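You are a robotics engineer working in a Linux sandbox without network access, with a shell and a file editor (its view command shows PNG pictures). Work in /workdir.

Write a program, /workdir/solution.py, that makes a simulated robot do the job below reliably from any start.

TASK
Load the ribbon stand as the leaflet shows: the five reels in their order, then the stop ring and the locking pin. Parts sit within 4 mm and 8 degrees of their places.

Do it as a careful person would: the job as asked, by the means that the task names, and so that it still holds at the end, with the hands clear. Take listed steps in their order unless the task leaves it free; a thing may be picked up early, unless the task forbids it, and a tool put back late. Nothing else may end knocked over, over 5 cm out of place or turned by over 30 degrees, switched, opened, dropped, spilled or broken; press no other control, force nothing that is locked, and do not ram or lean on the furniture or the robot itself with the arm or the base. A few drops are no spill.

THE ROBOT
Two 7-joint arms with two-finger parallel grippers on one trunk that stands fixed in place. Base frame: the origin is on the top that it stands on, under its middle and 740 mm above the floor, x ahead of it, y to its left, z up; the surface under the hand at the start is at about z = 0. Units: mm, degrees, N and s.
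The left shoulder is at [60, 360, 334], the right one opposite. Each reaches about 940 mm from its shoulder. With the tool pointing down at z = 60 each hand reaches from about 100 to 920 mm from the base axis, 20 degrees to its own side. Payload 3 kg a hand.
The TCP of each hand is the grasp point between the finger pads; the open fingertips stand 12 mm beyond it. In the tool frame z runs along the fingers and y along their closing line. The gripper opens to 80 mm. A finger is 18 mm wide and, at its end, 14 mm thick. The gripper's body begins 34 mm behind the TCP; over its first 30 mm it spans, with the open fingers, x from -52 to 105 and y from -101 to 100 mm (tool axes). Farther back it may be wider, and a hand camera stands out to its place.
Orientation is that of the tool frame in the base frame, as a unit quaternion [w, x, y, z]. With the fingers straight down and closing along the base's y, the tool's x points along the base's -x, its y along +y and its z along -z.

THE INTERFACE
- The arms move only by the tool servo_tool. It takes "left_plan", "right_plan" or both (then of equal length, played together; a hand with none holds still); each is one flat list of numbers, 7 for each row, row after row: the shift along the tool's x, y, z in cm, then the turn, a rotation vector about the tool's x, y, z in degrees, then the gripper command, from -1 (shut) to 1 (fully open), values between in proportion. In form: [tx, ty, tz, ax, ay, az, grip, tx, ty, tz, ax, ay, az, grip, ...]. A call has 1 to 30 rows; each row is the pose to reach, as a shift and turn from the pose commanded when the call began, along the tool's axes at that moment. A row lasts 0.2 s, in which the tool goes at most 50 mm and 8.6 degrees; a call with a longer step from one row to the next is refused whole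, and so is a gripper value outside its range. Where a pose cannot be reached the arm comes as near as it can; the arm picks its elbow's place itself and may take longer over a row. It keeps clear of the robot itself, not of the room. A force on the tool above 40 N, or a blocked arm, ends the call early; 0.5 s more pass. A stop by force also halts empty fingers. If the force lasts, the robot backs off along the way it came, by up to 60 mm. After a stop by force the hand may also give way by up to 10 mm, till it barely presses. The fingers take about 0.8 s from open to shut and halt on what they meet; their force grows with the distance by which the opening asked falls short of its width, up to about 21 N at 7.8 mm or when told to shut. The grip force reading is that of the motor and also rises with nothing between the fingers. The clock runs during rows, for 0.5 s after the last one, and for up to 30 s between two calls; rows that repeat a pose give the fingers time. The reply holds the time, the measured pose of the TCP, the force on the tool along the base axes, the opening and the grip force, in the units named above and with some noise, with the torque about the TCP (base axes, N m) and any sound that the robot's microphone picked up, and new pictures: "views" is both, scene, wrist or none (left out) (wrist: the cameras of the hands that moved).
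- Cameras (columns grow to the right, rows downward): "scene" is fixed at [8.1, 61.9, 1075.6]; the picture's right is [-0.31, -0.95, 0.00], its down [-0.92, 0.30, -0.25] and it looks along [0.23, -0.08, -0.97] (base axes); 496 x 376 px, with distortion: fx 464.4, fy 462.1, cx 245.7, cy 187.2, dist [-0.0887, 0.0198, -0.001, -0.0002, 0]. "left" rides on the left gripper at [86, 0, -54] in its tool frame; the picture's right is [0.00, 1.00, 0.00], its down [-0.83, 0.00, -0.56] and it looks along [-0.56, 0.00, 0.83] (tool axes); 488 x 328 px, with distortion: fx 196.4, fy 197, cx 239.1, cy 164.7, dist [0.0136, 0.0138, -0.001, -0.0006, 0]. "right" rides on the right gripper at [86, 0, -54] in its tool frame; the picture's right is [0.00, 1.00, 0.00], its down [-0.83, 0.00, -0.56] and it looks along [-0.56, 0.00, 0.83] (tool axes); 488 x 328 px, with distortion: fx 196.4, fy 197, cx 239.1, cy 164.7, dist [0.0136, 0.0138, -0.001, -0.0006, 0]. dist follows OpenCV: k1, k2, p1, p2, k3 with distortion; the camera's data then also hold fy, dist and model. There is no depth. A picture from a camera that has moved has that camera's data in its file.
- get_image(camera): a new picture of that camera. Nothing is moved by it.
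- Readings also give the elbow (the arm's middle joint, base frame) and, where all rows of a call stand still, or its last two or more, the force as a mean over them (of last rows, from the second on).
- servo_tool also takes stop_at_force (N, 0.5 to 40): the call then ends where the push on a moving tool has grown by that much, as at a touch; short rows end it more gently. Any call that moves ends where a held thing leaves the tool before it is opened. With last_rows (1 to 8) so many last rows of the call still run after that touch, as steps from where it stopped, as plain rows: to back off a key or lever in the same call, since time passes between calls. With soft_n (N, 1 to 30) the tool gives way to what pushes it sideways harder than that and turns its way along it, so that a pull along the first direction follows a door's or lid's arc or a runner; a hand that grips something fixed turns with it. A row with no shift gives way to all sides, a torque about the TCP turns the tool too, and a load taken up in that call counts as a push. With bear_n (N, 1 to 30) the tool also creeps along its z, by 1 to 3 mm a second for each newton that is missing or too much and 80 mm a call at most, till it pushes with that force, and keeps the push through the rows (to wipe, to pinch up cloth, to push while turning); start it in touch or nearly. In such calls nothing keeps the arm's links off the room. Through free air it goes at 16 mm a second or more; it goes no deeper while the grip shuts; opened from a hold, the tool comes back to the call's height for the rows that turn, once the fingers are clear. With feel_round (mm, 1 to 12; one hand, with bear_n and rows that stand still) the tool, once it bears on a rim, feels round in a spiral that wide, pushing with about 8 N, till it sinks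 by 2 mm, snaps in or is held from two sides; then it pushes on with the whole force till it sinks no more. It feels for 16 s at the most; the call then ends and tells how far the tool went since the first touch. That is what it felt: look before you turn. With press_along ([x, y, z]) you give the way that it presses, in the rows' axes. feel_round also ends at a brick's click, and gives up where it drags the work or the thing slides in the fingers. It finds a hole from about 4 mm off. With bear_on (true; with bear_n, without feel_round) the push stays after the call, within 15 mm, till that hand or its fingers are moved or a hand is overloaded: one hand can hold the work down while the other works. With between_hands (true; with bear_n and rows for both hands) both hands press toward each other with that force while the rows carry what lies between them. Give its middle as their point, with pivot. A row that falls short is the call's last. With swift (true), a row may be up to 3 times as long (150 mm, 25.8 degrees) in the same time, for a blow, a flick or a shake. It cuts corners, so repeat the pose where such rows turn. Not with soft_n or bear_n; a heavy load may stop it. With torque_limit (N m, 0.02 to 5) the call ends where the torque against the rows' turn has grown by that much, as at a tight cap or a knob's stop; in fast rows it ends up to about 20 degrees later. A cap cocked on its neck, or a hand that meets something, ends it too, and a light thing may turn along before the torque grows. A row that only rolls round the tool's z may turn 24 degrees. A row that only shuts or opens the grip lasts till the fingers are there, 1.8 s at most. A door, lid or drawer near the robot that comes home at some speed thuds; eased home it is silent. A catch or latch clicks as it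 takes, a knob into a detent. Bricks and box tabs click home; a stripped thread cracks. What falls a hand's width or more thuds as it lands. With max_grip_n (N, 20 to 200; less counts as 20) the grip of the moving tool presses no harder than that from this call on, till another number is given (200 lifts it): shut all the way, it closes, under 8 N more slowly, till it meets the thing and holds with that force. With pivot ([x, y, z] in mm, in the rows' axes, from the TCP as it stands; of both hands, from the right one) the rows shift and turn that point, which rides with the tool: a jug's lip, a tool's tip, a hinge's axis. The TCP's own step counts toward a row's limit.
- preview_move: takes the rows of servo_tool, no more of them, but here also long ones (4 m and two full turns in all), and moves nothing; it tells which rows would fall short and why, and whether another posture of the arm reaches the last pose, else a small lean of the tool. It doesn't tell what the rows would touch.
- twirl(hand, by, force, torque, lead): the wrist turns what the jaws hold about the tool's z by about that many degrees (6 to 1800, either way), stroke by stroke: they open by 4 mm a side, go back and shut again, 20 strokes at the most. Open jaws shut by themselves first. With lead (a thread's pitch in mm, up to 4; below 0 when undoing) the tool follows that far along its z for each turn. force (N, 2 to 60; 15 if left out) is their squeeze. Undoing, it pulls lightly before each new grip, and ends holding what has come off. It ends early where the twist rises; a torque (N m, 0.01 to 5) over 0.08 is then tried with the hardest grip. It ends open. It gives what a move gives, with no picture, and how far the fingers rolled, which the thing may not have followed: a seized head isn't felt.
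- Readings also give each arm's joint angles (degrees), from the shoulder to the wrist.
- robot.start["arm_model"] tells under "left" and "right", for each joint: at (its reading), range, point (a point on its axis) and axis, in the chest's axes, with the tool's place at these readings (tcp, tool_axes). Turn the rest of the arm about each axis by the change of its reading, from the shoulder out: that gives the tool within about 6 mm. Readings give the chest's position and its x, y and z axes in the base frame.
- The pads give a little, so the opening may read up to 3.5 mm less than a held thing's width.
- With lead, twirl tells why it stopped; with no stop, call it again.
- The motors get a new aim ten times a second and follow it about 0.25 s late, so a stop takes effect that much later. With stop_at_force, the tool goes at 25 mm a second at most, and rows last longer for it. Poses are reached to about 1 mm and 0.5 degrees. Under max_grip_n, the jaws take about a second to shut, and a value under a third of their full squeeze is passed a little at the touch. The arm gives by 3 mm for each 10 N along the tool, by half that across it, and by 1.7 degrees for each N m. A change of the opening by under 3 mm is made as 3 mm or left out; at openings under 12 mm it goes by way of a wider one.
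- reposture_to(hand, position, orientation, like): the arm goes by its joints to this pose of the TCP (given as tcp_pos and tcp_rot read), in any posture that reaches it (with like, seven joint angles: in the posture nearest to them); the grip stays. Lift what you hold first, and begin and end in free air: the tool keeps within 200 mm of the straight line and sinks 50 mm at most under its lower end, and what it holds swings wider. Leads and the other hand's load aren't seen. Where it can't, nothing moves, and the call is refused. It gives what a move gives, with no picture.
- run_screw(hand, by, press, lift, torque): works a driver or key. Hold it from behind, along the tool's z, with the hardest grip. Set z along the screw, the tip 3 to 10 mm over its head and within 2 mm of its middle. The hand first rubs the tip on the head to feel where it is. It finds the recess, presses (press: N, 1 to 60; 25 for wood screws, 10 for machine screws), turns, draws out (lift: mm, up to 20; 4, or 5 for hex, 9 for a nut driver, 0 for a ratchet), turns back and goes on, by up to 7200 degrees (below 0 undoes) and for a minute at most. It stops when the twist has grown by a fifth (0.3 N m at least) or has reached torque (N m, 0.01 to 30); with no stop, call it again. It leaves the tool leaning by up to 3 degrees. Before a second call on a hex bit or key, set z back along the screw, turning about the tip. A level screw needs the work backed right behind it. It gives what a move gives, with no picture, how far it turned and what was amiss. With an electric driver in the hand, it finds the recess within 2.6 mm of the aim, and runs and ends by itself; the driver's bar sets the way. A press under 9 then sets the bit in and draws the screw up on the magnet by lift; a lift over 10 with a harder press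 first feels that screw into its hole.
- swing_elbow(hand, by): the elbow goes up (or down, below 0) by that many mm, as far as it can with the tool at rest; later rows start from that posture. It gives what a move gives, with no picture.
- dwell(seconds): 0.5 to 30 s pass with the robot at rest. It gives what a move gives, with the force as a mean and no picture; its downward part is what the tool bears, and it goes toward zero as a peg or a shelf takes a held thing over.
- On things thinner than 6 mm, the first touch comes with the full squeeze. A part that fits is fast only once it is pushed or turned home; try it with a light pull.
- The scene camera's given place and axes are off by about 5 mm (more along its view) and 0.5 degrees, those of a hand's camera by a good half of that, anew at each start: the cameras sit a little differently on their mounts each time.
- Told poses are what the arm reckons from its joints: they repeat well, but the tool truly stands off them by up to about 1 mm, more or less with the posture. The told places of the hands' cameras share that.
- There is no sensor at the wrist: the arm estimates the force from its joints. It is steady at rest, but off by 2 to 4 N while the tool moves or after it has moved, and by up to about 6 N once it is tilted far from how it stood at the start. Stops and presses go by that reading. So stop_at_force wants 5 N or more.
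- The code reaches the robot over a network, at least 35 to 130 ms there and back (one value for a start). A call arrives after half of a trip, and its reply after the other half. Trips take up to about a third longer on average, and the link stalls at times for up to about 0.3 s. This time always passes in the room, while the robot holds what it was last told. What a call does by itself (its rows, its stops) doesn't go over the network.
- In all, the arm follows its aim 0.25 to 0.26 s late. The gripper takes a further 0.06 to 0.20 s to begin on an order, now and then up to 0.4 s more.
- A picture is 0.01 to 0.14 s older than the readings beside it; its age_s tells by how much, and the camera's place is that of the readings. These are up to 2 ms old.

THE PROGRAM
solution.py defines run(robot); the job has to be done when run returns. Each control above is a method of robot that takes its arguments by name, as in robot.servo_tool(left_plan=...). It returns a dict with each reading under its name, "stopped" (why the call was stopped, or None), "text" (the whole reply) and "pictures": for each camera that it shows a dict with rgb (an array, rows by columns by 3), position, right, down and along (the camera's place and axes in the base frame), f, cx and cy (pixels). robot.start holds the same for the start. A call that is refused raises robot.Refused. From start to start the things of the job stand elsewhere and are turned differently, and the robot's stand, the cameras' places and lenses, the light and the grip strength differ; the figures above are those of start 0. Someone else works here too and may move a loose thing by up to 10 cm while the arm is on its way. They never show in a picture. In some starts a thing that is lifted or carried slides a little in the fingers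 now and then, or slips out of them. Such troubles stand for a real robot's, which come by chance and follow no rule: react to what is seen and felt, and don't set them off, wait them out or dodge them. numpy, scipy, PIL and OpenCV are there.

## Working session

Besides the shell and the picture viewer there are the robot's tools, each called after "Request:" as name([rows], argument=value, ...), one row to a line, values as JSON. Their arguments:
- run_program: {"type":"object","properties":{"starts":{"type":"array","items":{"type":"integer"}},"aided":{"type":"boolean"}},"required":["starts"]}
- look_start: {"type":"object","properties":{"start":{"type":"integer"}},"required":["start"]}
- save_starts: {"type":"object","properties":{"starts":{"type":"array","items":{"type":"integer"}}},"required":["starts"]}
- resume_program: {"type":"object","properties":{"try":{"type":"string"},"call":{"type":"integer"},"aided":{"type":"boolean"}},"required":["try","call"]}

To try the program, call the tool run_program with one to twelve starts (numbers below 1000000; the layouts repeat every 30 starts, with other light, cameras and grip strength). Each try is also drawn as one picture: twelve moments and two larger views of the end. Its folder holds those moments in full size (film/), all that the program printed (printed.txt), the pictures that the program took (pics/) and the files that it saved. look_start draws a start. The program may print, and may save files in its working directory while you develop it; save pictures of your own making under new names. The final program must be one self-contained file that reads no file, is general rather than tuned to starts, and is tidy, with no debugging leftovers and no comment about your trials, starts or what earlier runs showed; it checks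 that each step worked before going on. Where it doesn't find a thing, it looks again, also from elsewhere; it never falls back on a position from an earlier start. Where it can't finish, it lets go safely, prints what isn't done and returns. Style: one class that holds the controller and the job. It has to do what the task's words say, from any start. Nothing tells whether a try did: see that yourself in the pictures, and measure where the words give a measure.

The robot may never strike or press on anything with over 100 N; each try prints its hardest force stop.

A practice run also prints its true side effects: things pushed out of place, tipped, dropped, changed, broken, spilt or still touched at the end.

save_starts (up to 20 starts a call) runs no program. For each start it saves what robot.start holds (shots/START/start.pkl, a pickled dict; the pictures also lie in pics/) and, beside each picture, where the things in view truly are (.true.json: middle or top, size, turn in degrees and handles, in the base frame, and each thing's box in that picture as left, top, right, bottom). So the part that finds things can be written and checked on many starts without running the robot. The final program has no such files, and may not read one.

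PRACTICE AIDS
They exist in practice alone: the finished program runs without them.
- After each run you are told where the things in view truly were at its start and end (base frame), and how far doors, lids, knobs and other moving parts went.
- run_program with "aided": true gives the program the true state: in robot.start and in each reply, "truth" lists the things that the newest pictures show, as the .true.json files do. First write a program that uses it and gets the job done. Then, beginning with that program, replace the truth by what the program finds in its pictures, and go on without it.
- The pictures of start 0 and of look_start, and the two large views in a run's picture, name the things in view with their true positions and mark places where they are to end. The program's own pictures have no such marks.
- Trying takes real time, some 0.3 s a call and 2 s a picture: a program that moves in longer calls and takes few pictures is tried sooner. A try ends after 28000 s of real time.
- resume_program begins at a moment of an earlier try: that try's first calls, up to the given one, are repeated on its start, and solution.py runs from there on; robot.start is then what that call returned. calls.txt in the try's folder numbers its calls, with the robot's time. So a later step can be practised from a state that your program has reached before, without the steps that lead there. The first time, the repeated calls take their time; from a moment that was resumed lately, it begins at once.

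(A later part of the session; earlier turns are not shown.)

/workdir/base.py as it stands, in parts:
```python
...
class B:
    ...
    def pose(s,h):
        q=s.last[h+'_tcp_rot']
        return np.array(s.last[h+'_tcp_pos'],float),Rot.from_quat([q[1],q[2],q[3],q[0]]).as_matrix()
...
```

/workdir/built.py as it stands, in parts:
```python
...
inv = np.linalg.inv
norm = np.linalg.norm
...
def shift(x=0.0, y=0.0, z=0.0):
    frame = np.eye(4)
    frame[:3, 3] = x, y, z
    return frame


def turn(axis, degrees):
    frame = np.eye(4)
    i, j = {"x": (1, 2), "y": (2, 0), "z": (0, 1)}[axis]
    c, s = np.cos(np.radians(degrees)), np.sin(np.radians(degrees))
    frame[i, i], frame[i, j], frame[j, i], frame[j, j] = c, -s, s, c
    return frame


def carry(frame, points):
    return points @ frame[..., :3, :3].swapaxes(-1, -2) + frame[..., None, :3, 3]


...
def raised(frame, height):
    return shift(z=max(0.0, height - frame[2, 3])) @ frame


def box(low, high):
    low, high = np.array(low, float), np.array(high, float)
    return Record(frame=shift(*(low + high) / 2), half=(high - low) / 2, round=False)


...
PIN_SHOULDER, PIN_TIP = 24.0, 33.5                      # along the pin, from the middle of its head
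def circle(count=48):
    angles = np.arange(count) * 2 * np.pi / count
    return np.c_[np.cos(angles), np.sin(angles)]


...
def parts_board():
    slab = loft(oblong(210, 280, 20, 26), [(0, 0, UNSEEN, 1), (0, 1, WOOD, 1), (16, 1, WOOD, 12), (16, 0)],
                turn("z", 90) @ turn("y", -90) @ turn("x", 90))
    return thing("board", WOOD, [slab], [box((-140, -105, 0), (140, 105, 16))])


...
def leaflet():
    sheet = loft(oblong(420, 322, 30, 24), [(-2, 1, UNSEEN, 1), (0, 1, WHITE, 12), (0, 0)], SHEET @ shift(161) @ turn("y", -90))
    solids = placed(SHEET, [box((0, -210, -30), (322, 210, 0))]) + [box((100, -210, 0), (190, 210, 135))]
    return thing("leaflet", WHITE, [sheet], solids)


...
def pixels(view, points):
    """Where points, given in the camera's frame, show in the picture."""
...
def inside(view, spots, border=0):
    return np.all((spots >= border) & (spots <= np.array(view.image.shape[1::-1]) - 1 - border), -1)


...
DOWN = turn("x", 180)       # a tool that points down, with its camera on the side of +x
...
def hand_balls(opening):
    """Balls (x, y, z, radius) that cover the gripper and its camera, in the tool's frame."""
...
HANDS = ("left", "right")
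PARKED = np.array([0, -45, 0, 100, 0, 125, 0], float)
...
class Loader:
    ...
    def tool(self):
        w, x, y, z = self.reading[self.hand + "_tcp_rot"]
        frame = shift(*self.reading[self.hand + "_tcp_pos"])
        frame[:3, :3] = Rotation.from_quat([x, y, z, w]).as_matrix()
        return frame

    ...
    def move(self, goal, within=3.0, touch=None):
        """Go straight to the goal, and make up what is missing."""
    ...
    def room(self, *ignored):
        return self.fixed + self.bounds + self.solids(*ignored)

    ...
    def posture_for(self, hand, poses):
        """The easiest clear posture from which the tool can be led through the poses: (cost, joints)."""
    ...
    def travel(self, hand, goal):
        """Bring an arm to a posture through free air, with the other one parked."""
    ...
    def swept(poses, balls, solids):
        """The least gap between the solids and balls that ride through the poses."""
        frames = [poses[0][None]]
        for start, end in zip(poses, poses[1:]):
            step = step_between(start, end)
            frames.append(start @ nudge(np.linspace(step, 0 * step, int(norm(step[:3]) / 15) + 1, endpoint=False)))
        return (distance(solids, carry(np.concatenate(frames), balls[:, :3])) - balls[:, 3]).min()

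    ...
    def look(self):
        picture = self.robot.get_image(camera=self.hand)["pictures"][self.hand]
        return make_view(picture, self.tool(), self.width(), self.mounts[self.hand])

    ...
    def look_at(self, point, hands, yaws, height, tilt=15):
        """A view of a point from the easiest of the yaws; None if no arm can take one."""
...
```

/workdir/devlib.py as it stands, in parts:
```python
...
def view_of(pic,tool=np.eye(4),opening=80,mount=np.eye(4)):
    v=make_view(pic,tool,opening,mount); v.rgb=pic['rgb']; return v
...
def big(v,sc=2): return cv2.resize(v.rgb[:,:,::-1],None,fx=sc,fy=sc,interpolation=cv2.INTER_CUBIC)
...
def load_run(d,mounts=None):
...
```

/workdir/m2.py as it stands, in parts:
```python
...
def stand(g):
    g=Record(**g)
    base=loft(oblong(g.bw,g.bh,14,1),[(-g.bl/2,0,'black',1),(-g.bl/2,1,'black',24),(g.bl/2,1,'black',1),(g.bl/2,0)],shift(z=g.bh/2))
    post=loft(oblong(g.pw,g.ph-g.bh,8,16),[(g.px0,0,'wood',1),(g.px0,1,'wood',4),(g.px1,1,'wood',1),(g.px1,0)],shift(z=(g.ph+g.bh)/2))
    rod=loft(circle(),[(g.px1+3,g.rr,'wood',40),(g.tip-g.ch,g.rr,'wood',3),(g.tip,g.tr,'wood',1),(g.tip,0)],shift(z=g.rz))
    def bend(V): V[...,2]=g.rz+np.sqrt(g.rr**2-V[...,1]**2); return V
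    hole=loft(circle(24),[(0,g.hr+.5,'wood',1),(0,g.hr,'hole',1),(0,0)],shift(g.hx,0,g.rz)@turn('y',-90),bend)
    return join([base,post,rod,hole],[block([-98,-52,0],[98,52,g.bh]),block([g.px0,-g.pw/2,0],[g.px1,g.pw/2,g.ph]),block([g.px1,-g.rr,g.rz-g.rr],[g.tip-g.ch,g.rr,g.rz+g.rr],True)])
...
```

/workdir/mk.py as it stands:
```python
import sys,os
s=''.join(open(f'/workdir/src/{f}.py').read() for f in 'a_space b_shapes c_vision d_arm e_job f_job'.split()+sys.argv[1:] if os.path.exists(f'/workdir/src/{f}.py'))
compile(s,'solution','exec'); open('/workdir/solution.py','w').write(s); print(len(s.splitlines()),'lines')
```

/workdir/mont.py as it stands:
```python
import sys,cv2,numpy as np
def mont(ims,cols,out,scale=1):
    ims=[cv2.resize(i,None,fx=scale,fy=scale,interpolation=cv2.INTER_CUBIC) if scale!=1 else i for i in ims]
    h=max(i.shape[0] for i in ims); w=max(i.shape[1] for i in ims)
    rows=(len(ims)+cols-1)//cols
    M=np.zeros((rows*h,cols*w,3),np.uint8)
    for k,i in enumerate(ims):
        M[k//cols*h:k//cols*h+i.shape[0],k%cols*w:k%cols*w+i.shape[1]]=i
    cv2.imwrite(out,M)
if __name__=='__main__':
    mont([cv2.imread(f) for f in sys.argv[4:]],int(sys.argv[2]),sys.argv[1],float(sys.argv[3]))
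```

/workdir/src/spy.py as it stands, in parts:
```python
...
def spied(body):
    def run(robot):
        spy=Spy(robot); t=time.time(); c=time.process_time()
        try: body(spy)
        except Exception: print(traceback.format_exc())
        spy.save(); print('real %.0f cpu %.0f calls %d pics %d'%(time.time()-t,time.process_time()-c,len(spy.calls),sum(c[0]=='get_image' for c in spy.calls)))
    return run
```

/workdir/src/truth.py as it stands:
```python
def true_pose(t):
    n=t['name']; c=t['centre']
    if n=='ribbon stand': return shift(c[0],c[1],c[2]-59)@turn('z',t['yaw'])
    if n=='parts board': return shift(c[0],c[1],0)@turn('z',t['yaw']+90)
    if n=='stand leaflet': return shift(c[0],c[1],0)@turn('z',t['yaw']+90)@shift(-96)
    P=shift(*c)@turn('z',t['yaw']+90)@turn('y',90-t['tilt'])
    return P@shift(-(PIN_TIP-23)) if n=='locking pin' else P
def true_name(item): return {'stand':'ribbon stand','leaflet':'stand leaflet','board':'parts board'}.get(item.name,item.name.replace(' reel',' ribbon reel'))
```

View /workdir/v/a.png

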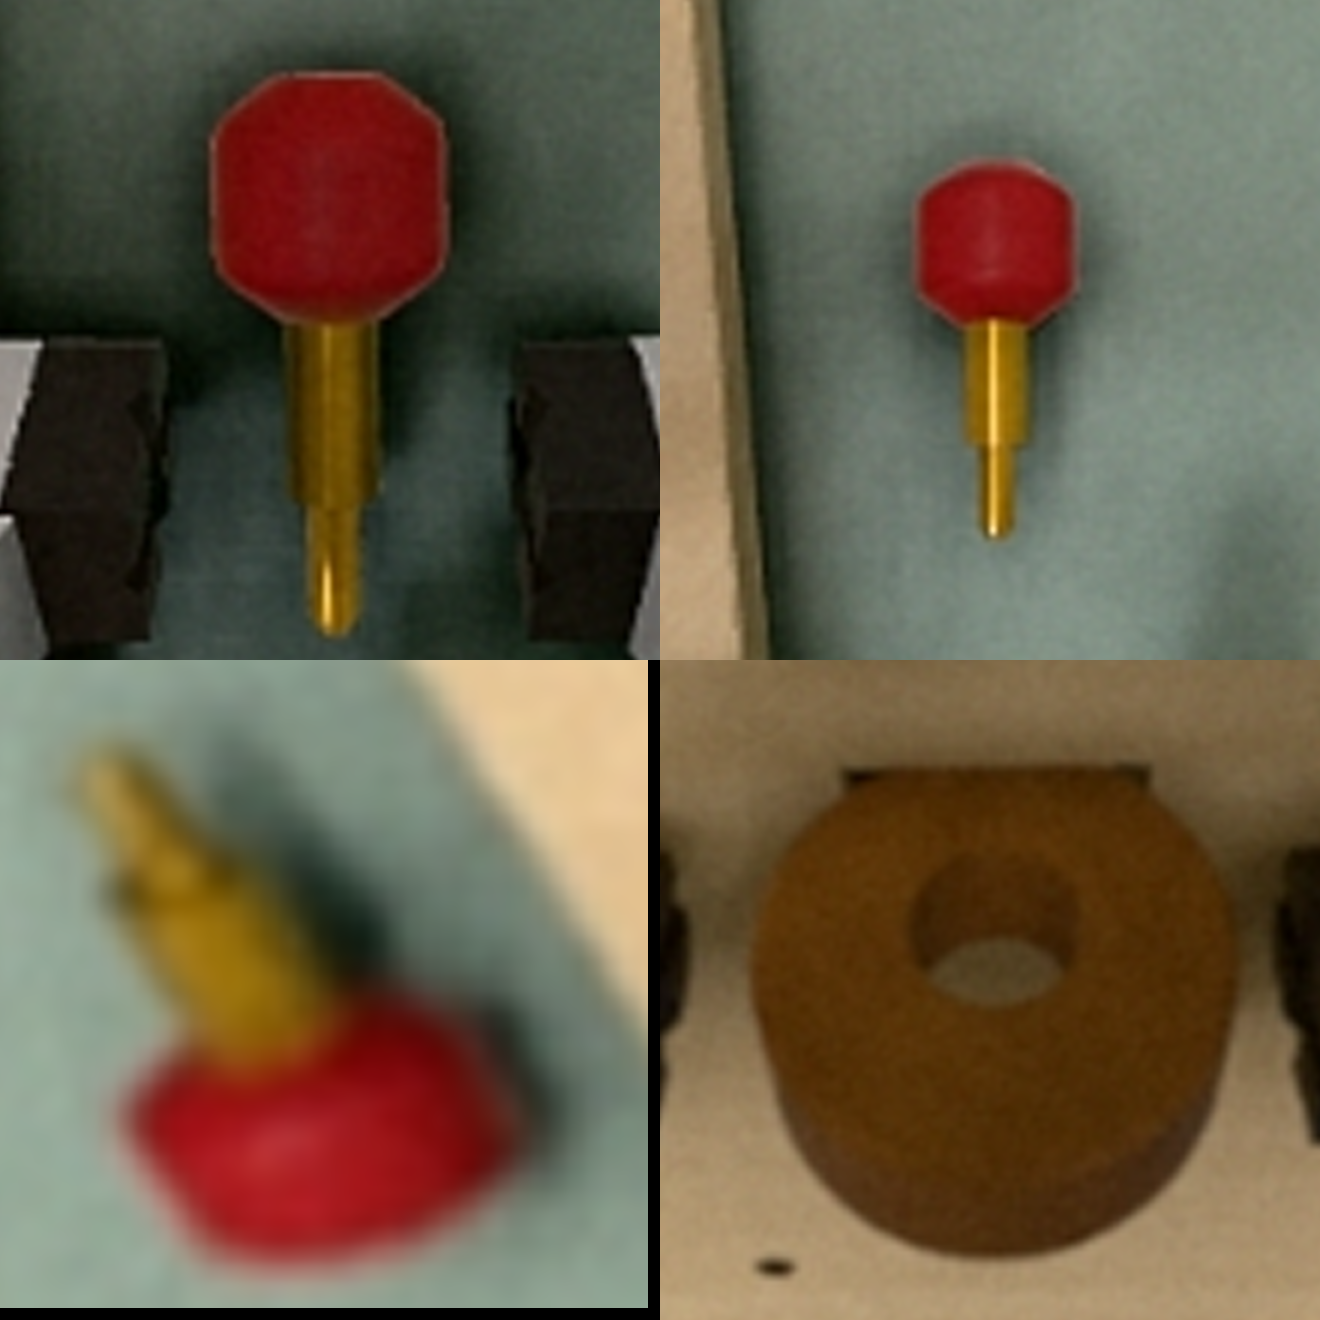

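```bash
cd /workdir; export OMP_NUM_THREADS=1 OPENBLAS_NUM_THREADS=1; cat > t2.py <<'E'
from devlib import *
for d in range(4,13):
    try: V=load_run(d)
    except Exception as e: print(d,e); continue
    print('run',d,len(V))
    for k,v in enumerate(V):
        out=[]
        for n in ('locking pin','stop ring','ribbon stand'):
            t=v.truth.get(n)
            if t:
                q=carry(inv(v.eye),np.array([t['centre']]))[0]
                if norm(q)<260: out.append((n,t['centre'],t['yaw'],t['tilt'],int(norm(q))))
        if out and d!=12: print('  ',k,v.hand,round(v.width),out)
E
python3 t2.py; python3 - <<'E'
import pickle
T=pickle.load(open('/workdir/truth30.pkl','rb'))
print(type(T))
for s in range(30):
    t=T[s]
    t=t if isinstance(t,dict) else {x['name']:x for x in t}
    p=t.get('locking pin'); st=t.get('ribbon stand')
    print(s,p and (p['centre'],p['yaw'],p['tilt']),st and (st['centre'],st['yaw']))
E
cat feas.py
```

```text
4 list index out of range
5 list index out of range
6 list index out of range
7 list index out of range
run 8 4
   0 right 80 [('stop ring', [170.0, 71.0, 30.0], 175.0, 90, 255), ('ribbon stand', [197.0, -127.0, 59.0], 139.0, 0, 242)]
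   2 right 80 [('stop ring', [170.0, 71.0, 30.0], 175.0, 90, 206)]
   3 right 80 [('locking pin', [508.0, 271.0, 10.0], 130.0, 90, 228)]
run 9 11
   0 right 80 [('stop ring', [170.0, 71.0, 30.0], 175.0, 90, 250)]
   1 right 80 [('stop ring', [170.0, 71.0, 30.0], 175.0, 90, 250)]
   2 right 80 [('stop ring', [170.0, 71.0, 30.0], 175.0, 90, 236), ('ribbon stand', [197.0, -127.0, 59.0], 139.0, 0, 235)]
   6 left 80 [('ribbon stand', [197.0, -127.0, 59.0], 139.0, 0, 240)]
run 10 14
   4 right 80 [('ribbon stand', [280.0, -90.0, 59.0], -41.0, 0, 229)]
   5 right 80 [('stop ring', [231.0, 93.0, 30.0], -170.0, 90, 248), ('ribbon stand', [280.0, -90.0, 59.0], -41.0, 0, 197)]
   6 right 80 [('ribbon stand', [280.0, -90.0, 59.0], -41.0, 0, 196)]
   7 left 80 [('ribbon stand', [280.0, -90.0, 59.0], -41.0, 0, 230)]
   8 left 80 [('stop ring', [231.0, 93.0, 30.0], -170.0, 90, 249), ('ribbon stand', [280.0, -90.0, 59.0], -41.0, 0, 197)]
   9 left 80 [('ribbon stand', [280.0, -90.0, 59.0], -41.0, 0, 196)]
   13 left 55 [('ribbon stand', [280.0, -90.0, 59.0], -41.0, 0, 191)]
run 11 14
   4 right 80 [('ribbon stand', [280.0, -90.0, 59.0], -41.0, 0, 230)]
   5 right 80 [('stop ring', [231.0, 93.0, 30.0], -170.0, 90, 249), ('ribbon stand', [280.0, -90.0, 59.0], -41.0, 0, 196)]
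   6 right 80 [('ribbon stand', [280.0, -90.0, 59.0], -41.0, 0, 196)]
   7 left 80 [('ribbon stand', [280.0, -90.0, 59.0], -41.0, 0, 230)]
   8 left 80 [('stop ring', [231.0, 93.0, 30.0], -170.0, 90, 248), ('ribbon stand', [280.0, -90.0, 59.0], -41.0, 0, 196)]
   9 left 80 [('ribbon stand', [280.0, -90.0, 59.0], -41.0, 0, 197)]
   13 left 55 [('ribbon stand', [280.0, -90.0, 59.0], -41.0, 0, 191)]
run 12 51
<class 'dict'>
0 ([447.0, 275.0, 10.0], -90.0, 90) ([373.0, -66.0, 59.0], 35.0)
1 ([474.0, 230.0, 10.0], 4.0, 90) ([280.0, -90.0, 59.0], -41.0)
2 ([258.0, 207.0, 28.0], -96.0, 0) ([332.0, -67.0, 59.0], 28.0)
3 ([285.0, 278.0, 10.0], -61.0, 90) ([323.0, -116.0, 59.0], -155.0)
4 ([466.0, 238.0, 10.0], 171.0, 90) ([280.0, -95.0, 59.0], 156.0)
5 ([425.0, -33.0, 10.0], -160.0, 90) ([323.0, -86.0, 59.0], 158.0)
6 ([370.0, 38.0, 10.0], -94.0, 90) ([313.0, -93.0, 59.0], 167.0)
7 ([277.0, 227.0, 10.0], -96.0, 90) ([367.0, -135.0, 59.0], -98.0)
8 ([317.0, -27.0, 10.0], 89.0, 90) ([302.0, -107.0, 59.0], 158.0)
9 ([349.0, 260.0, 10.0], -146.0, 90) ([274.0, -94.0, 59.0], -3.0)
10 ([310.0, 370.0, 10.0], 86.0, 90) ([231.0, -93.0, 59.0], 146.0)
11 ([269.0, 211.0, 28.0], -95.0, 0) ([284.0, -74.0, 59.0], 15.0)
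12 ([264.0, 254.0, 28.0], -78.0, 0) ([360.0, -45.0, 59.0], 156.0)
13 ([423.0, 202.0, 10.0], 80.0, 90) ([316.0, -68.0, 59.0], -18.0)
14 ([261.0, 406.0, 10.0], 1.0, 90) ([369.0, -45.0, 59.0], -175.0)
15 ([265.0, 244.0, 28.0], -97.0, 0) ([277.0, -45.0, 59.0], 145.0)
16 ([506.0, 331.0, 10.0], -51.0, 90) ([280.0, -78.0, 59.0], -145.0)
17 ([480.0, 147.0, 8.0], -65.0, 78) ([351.0, 8.0, 59.0], 25.0)
18 ([271.0, 330.0, 10.0], 93.0, 90) ([365.0, -119.0, 59.0], -96.0)
19 ([481.0, 103.0, 10.0], 170.0, 90) ([257.0, -136.0, 59.0], 152.0)
20 ([494.0, 87.0, 10.0], -114.0, 90) ([264.0, -88.0, 59.0], 22.0)
21 ([489.0, 250.0, 10.0], 180.0, 90) ([342.0, -34.0, 59.0], 42.0)
22 ([284.0, 30.0, 16.0], -30.0, 112) ([249.0, -21.0, 59.0], -10.0)
23 ([268.0, 212.0, 28.0], -93.0, 0) ([320.0, -82.0, 59.0], 16.0)
24 ([317.0, 397.0, 10.0], 8.0, 90) ([291.0, -87.0, 59.0], -165.0)
25 ([567.0, 309.0, 10.0], 133.0, 90) ([298.0, -79.0, 59.0], -110.0)
26 ([291.0, 410.0, 10.0], 175.0, 90) ([285.0, -69.0, 59.0], 7.0)
27 ([508.0, 271.0, 10.0], 130.0, 90) ([197.0, -127.0, 59.0], 139.0)
28 ([211.0, 142.0, 28.0], -100.0, 0) ([328.0, -154.0, 59.0], -178.0)
29 ([266.0, 188.0, 28.0], -89.0, 0) ([244.0, -60.0, 59.0], 160.0)
from devlib import *
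TR=pickle.load(open('truth30.pkl','rb'))
def setup(s):
    st=pickle.load(open(f'shots/{s}/start.pkl','rb'))
    L=Loader(Record(start=st)); th=TR[s]
    if 'stop ring' not in th: th['stop ring']=dict(name='stop ring',centre=[245,100,30],yaw=180,tilt=90)
    for it in [L.stand,L.leaflet]+L.parts: it.pose=true_pose(th[true_name(it)])
    g=L.parts[1].pose; r=L.parts[2].pose
    def near(P,off):
        Q=P.copy(); Q[2,3]=0; Q=Q@turn('z',90)
        if abs(heading(Q))>95: Q=Q@turn('z',180)
        return Q@shift(*off)
    for P,off in ((g,(5,50)),(r,(0,-45))):
        b=parts_board(); b.pose=near(P,off)
        for t in th['boards']:
            if norm(true_pose(t)[:2,3]-P[:2,3])<90: b.pose=true_pose(t)
        L.boards.append(b)
    lx=L.leaflet.pose[0,3]+96
    L.bounds=[box((lx+110,-2000,0),(2000,2000,2000)),box((-2000,540,0),(2000,2000,2000))]
    return L
if __name__=='__main__':
  for s in map(int,sys.argv[1:]):
    L=setup(s); out=[]
    for p in L.parts:
        t=time.time(); pl=L.plan_fetch(p)
        if np.isfinite(pl.cost):
            op,tool=L.make_room(p,pl.grip.tool,pl.grip.span); m=L.plan_mount(pl.hand,p,inv(tool)@pl.grip.frame)
            out.append(f"{p.name[:4]} {pl.hand[0]} {pl.cost:.1f} {pl.grip.key} sl{np.degrees(np.arcsin(tool[2,1])):.0f} r{m.roll}{'' if m.depth==L.depth(p) else 'H'} {time.time()-t:.0f}s")
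        if pl.cost>9:
            sp=L.good_spots(p); t1=time.time(); pl=L.plan_shift(p,sp) if sp else pl
            out.append(f'{p.name[:4]} SHIFT {len(sp)} '+(f'{sp[0][0]:.1f} {pl.hand[0]} {pl.cost:.1f} {np.array(pl.grip.key)} op{pl.opening:.0f}' if pl.cost<99 and sp else 'NONE')+f' {t1-t:.0f}+{time.time()-t1:.0f}s')
        p.pose=L.seat(p)
    print(s,' | '.join(out),flush=True)
```

```bash
cd /workdir; export OMP_NUM_THREADS=1 OPENBLAS_NUM_THREADS=1; cat > src/truth.py <<'E'
def true_pose(t):
    n=t['name']; c=t['centre']
    if n=='ribbon stand': return shift(c[0],c[1],c[2]-59)@turn('z',t['yaw'])
    if n=='parts board': return shift(c[0],c[1],0)@turn('z',t['yaw']+90)
    if n=='stand leaflet': return shift(c[0],c[1],0)@turn('z',t['yaw']+90)@shift(-96)
    if n=='locking pin': return shift(*c)@turn('z',t['yaw']-90)@turn('y',90-t['tilt'])@shift(-(PIN_TIP-23))
    return shift(*c)@turn('z',t['yaw']+90)@turn('y',90-t['tilt'])
def true_name(item): return {'stand':'ribbon stand','leaflet':'stand leaflet','board':'parts board'}.get(item.name,item.name.replace(' reel',' ribbon reel'))

E
cat > t2.py <<'E'
from devlib import *
TR=pickle.load(open('truth30.pkl','rb'))
ims=[]
for s in range(30):
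    st=pickle.load(open(f'shots/{s}/start.pkl','rb')); P=true_pose(TR[s]['locking pin']); best=None
    for c in ('left','right','scene'):
        v=view_of(st['pictures'][c]); q=carry(inv(v.eye)@P,np.array([[0,0,0.],[33,0,0]])); uv=pixels(v,q)
        tr=[t['name'] for t in json.load(open(f'shots/{s}/pics/000_{c}.true.json'))['things']]
        if inside(v,uv,5).all() and 'locking pin' in tr and (best is None or v.focal[0]/q[0,2]>best[0]): best=(v.focal[0]/q[0,2],v,uv)
    if best is None: ims.append(np.zeros((240,240,3),np.uint8)); continue
    _,v,uv=best; im=cv2.copyMakeBorder(big(v,6),120,120,120,120,0); u=((uv+.5)*6+120).astype(int)
    cv2.circle(im,tuple(u[0]),3,(255,0,0),-1); cv2.circle(im,tuple(u[1]),3,(0,255,0),-1); c=u.mean(0).astype(int)
    im=im[c[1]-120:c[1]+120,c[0]-120:c[0]+120].copy(); cv2.putText(im,str(s),(4,20),0,.7,(255,255,255),2); ims.append(im)
mont(ims,6,'v/a.png')
E
python3 t2.py
```

```text
(no output)
```

View /workdir/v/a.png

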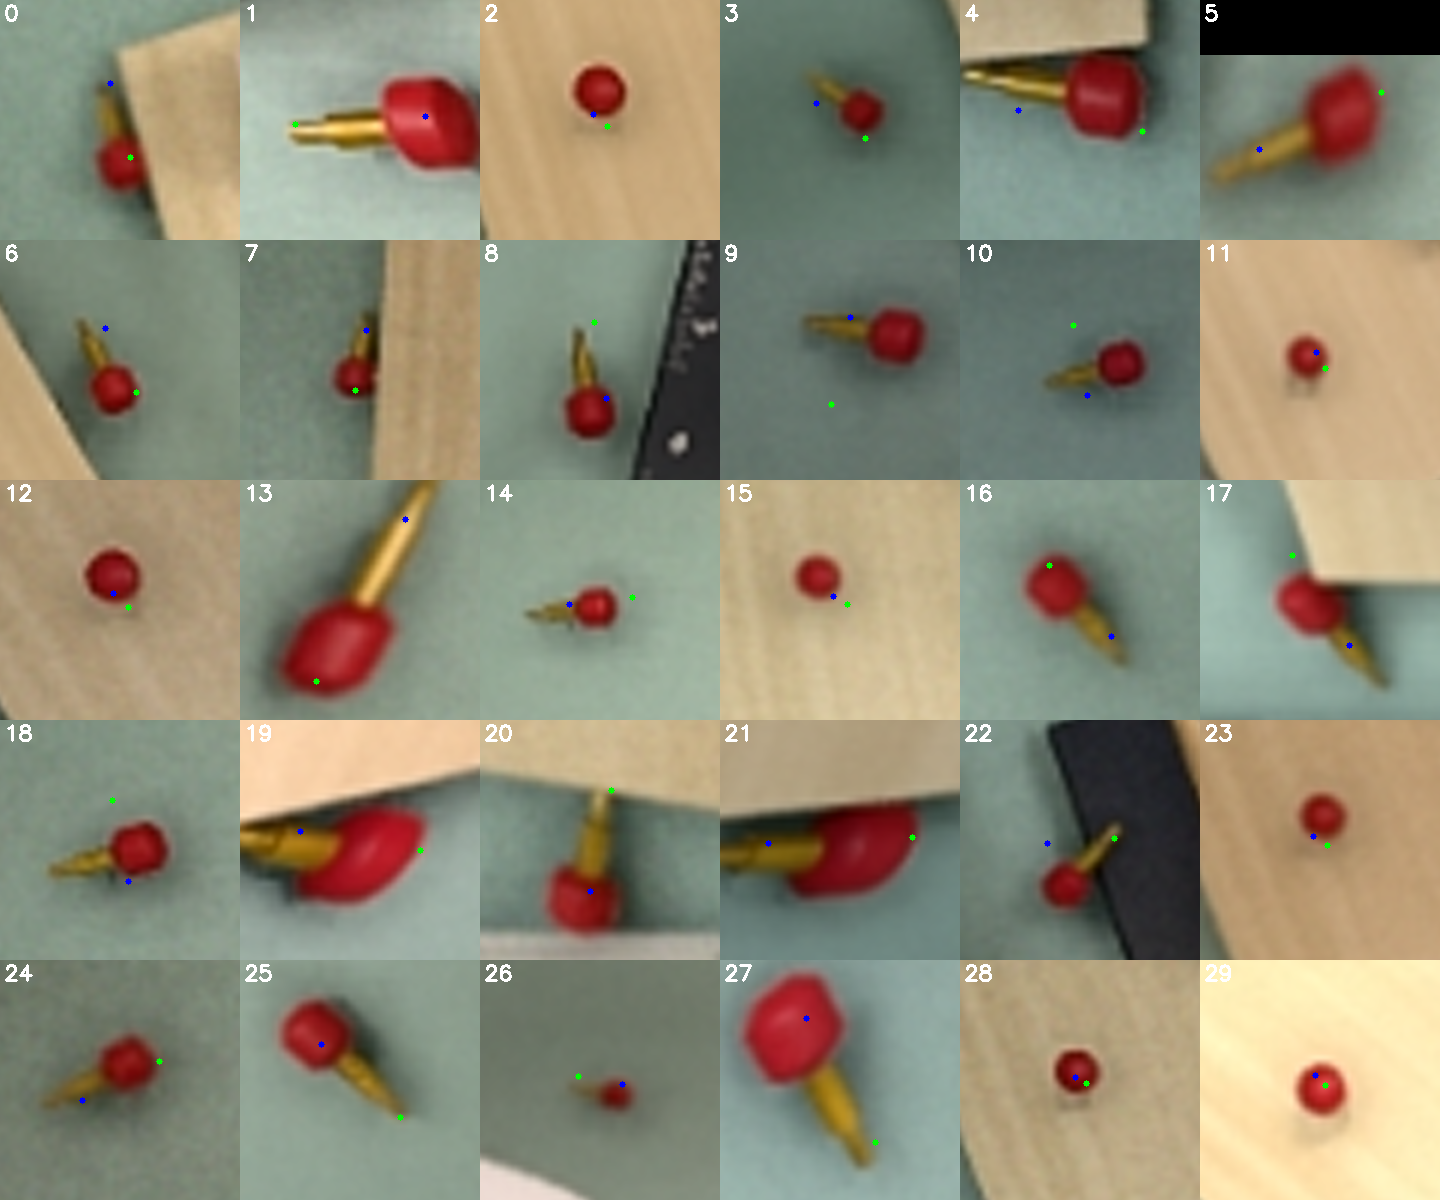

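```bash
cd /workdir; export OMP_NUM_THREADS=1 OPENBLAS_NUM_THREADS=1; cat > t2.py <<'E'
from devlib import *
V=load_run(12)
ims=[big(v,1.5) for v in V[:4]]
ims+=[big(V[1],5)[1080:1572,100:832],big(V[47],5)[1080:1572,700:1432]]
mont(ims,2,'v/a.png')
E
python3 t2.py
```

```text
(no output)
```

View /workdir/v/a.png

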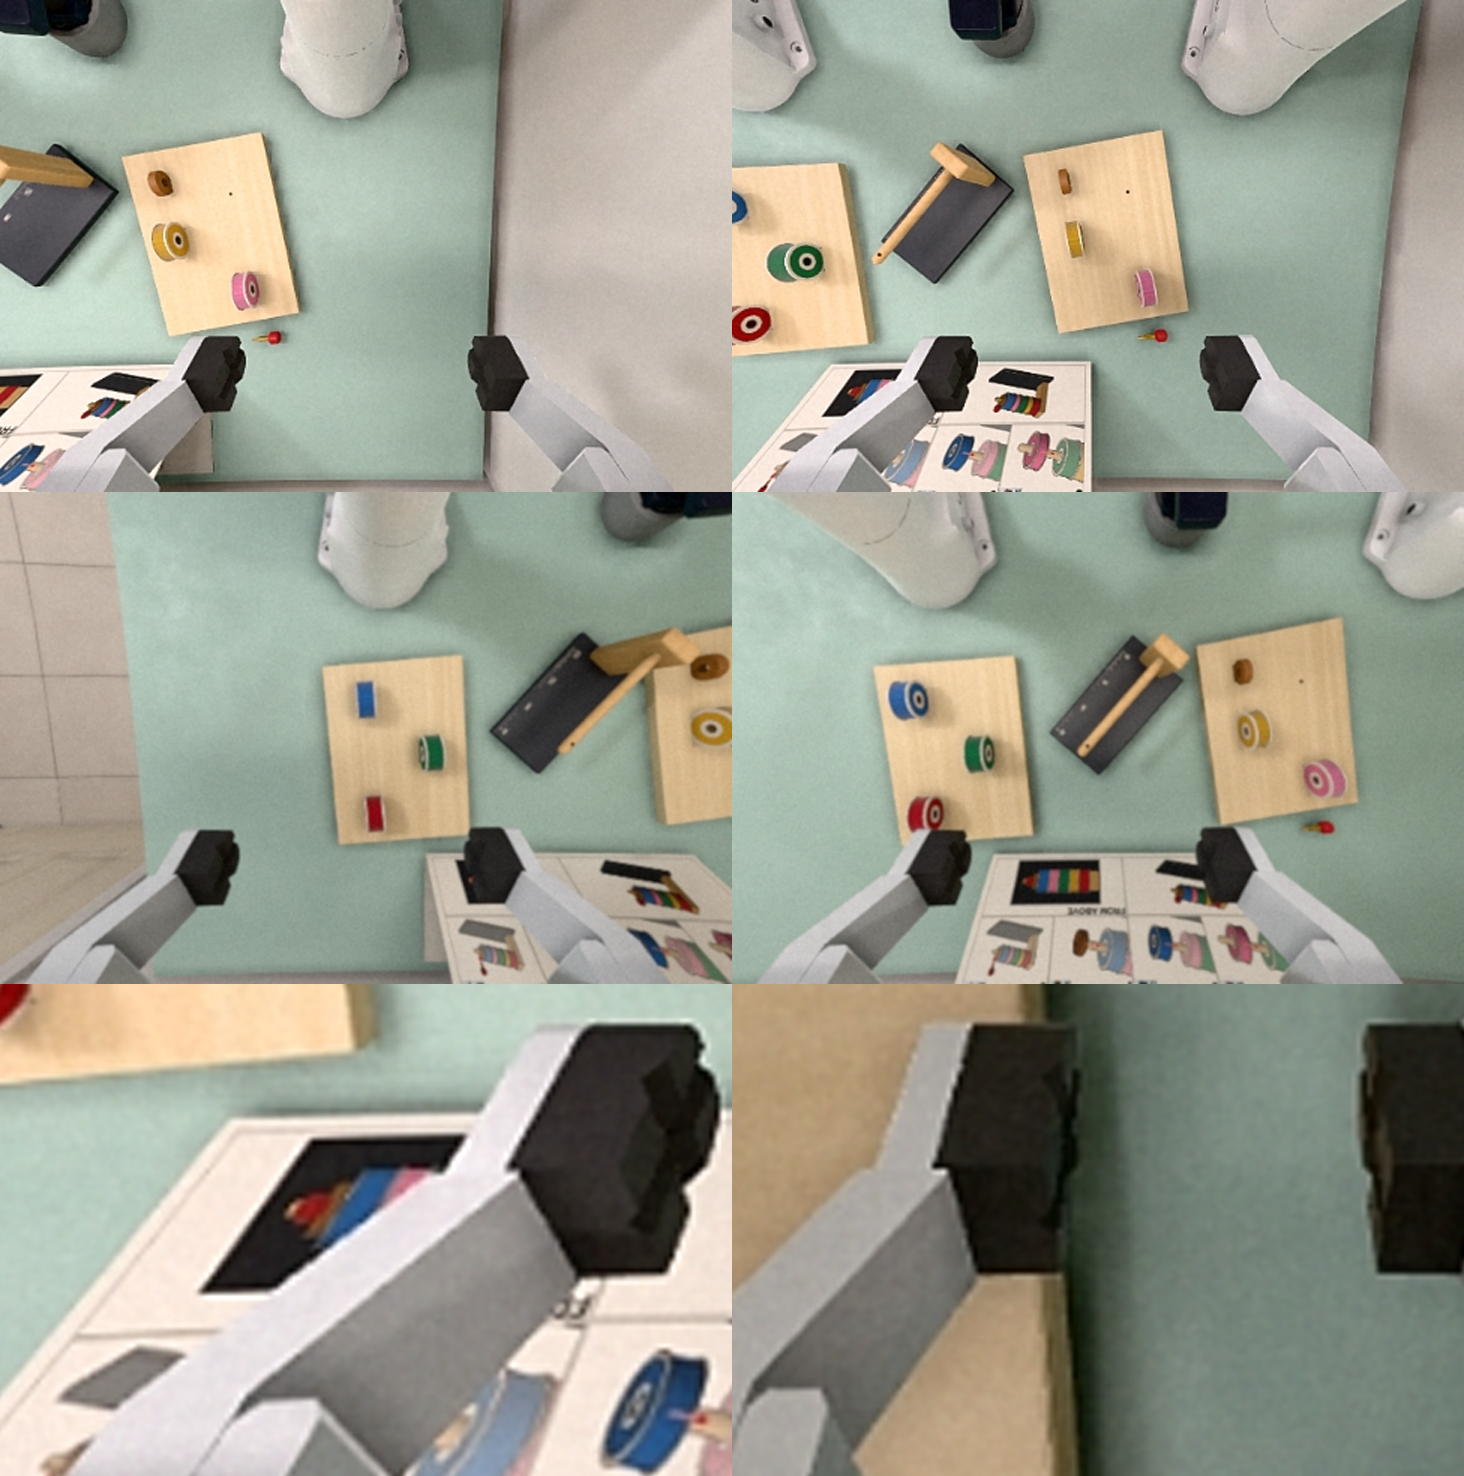

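```bash
cd /workdir; cat > src/x3.py <<'E'

def body(robot):
    L=Loader(robot)
    for h in HANDS:
        L.hand=h; L.move(raised(L.tool(),400))
    for h in HANDS:
        L.hand=h; L.travel(h,PARKED)
    for h,y in (('right',-400),('right',-130),('left',380),('left',130)):
        L.travel(h,L.posture_for(h,[shift(345,y,380)@turn('z',180)@turn('y',-28)@DOWN])[1]); L.look()
    for it in [L.stand,L.leaflet]+L.parts:
        if true_name(it) in robot.truth: it.pose=true_pose(robot.truth[true_name(it)])
        else: print('unseen',it.name)
    for t in robot.boards: b=parts_board(); b.pose=true_pose(t); L.boards.append(b)
    L.bounds=[box((L.leaflet.pose[0,3]+206,-2000,0),(2000,2000,2000)),box((-2000,540,0),(2000,2000,2000))]
    for yaw,height,tilt in ((100,200,0),(260,200,0)):
        L.look_at(L.stand.pose[:3,3],['left'],np.add(yaw,(0,20,-20)),height,tilt)
    if L.pin.pose is not None and L.look_at(L.pin.pose[:3,3],['left'],(180,150,210,120,240),175,10):
        T=shift(z=-70)@L.tool()
        if L.swept([T],hand_balls(80),L.room())>15: L.move(T); L.look()
run=spied(body)
E
python3 mk.py truth spy x3
```

```text
968 lines
```

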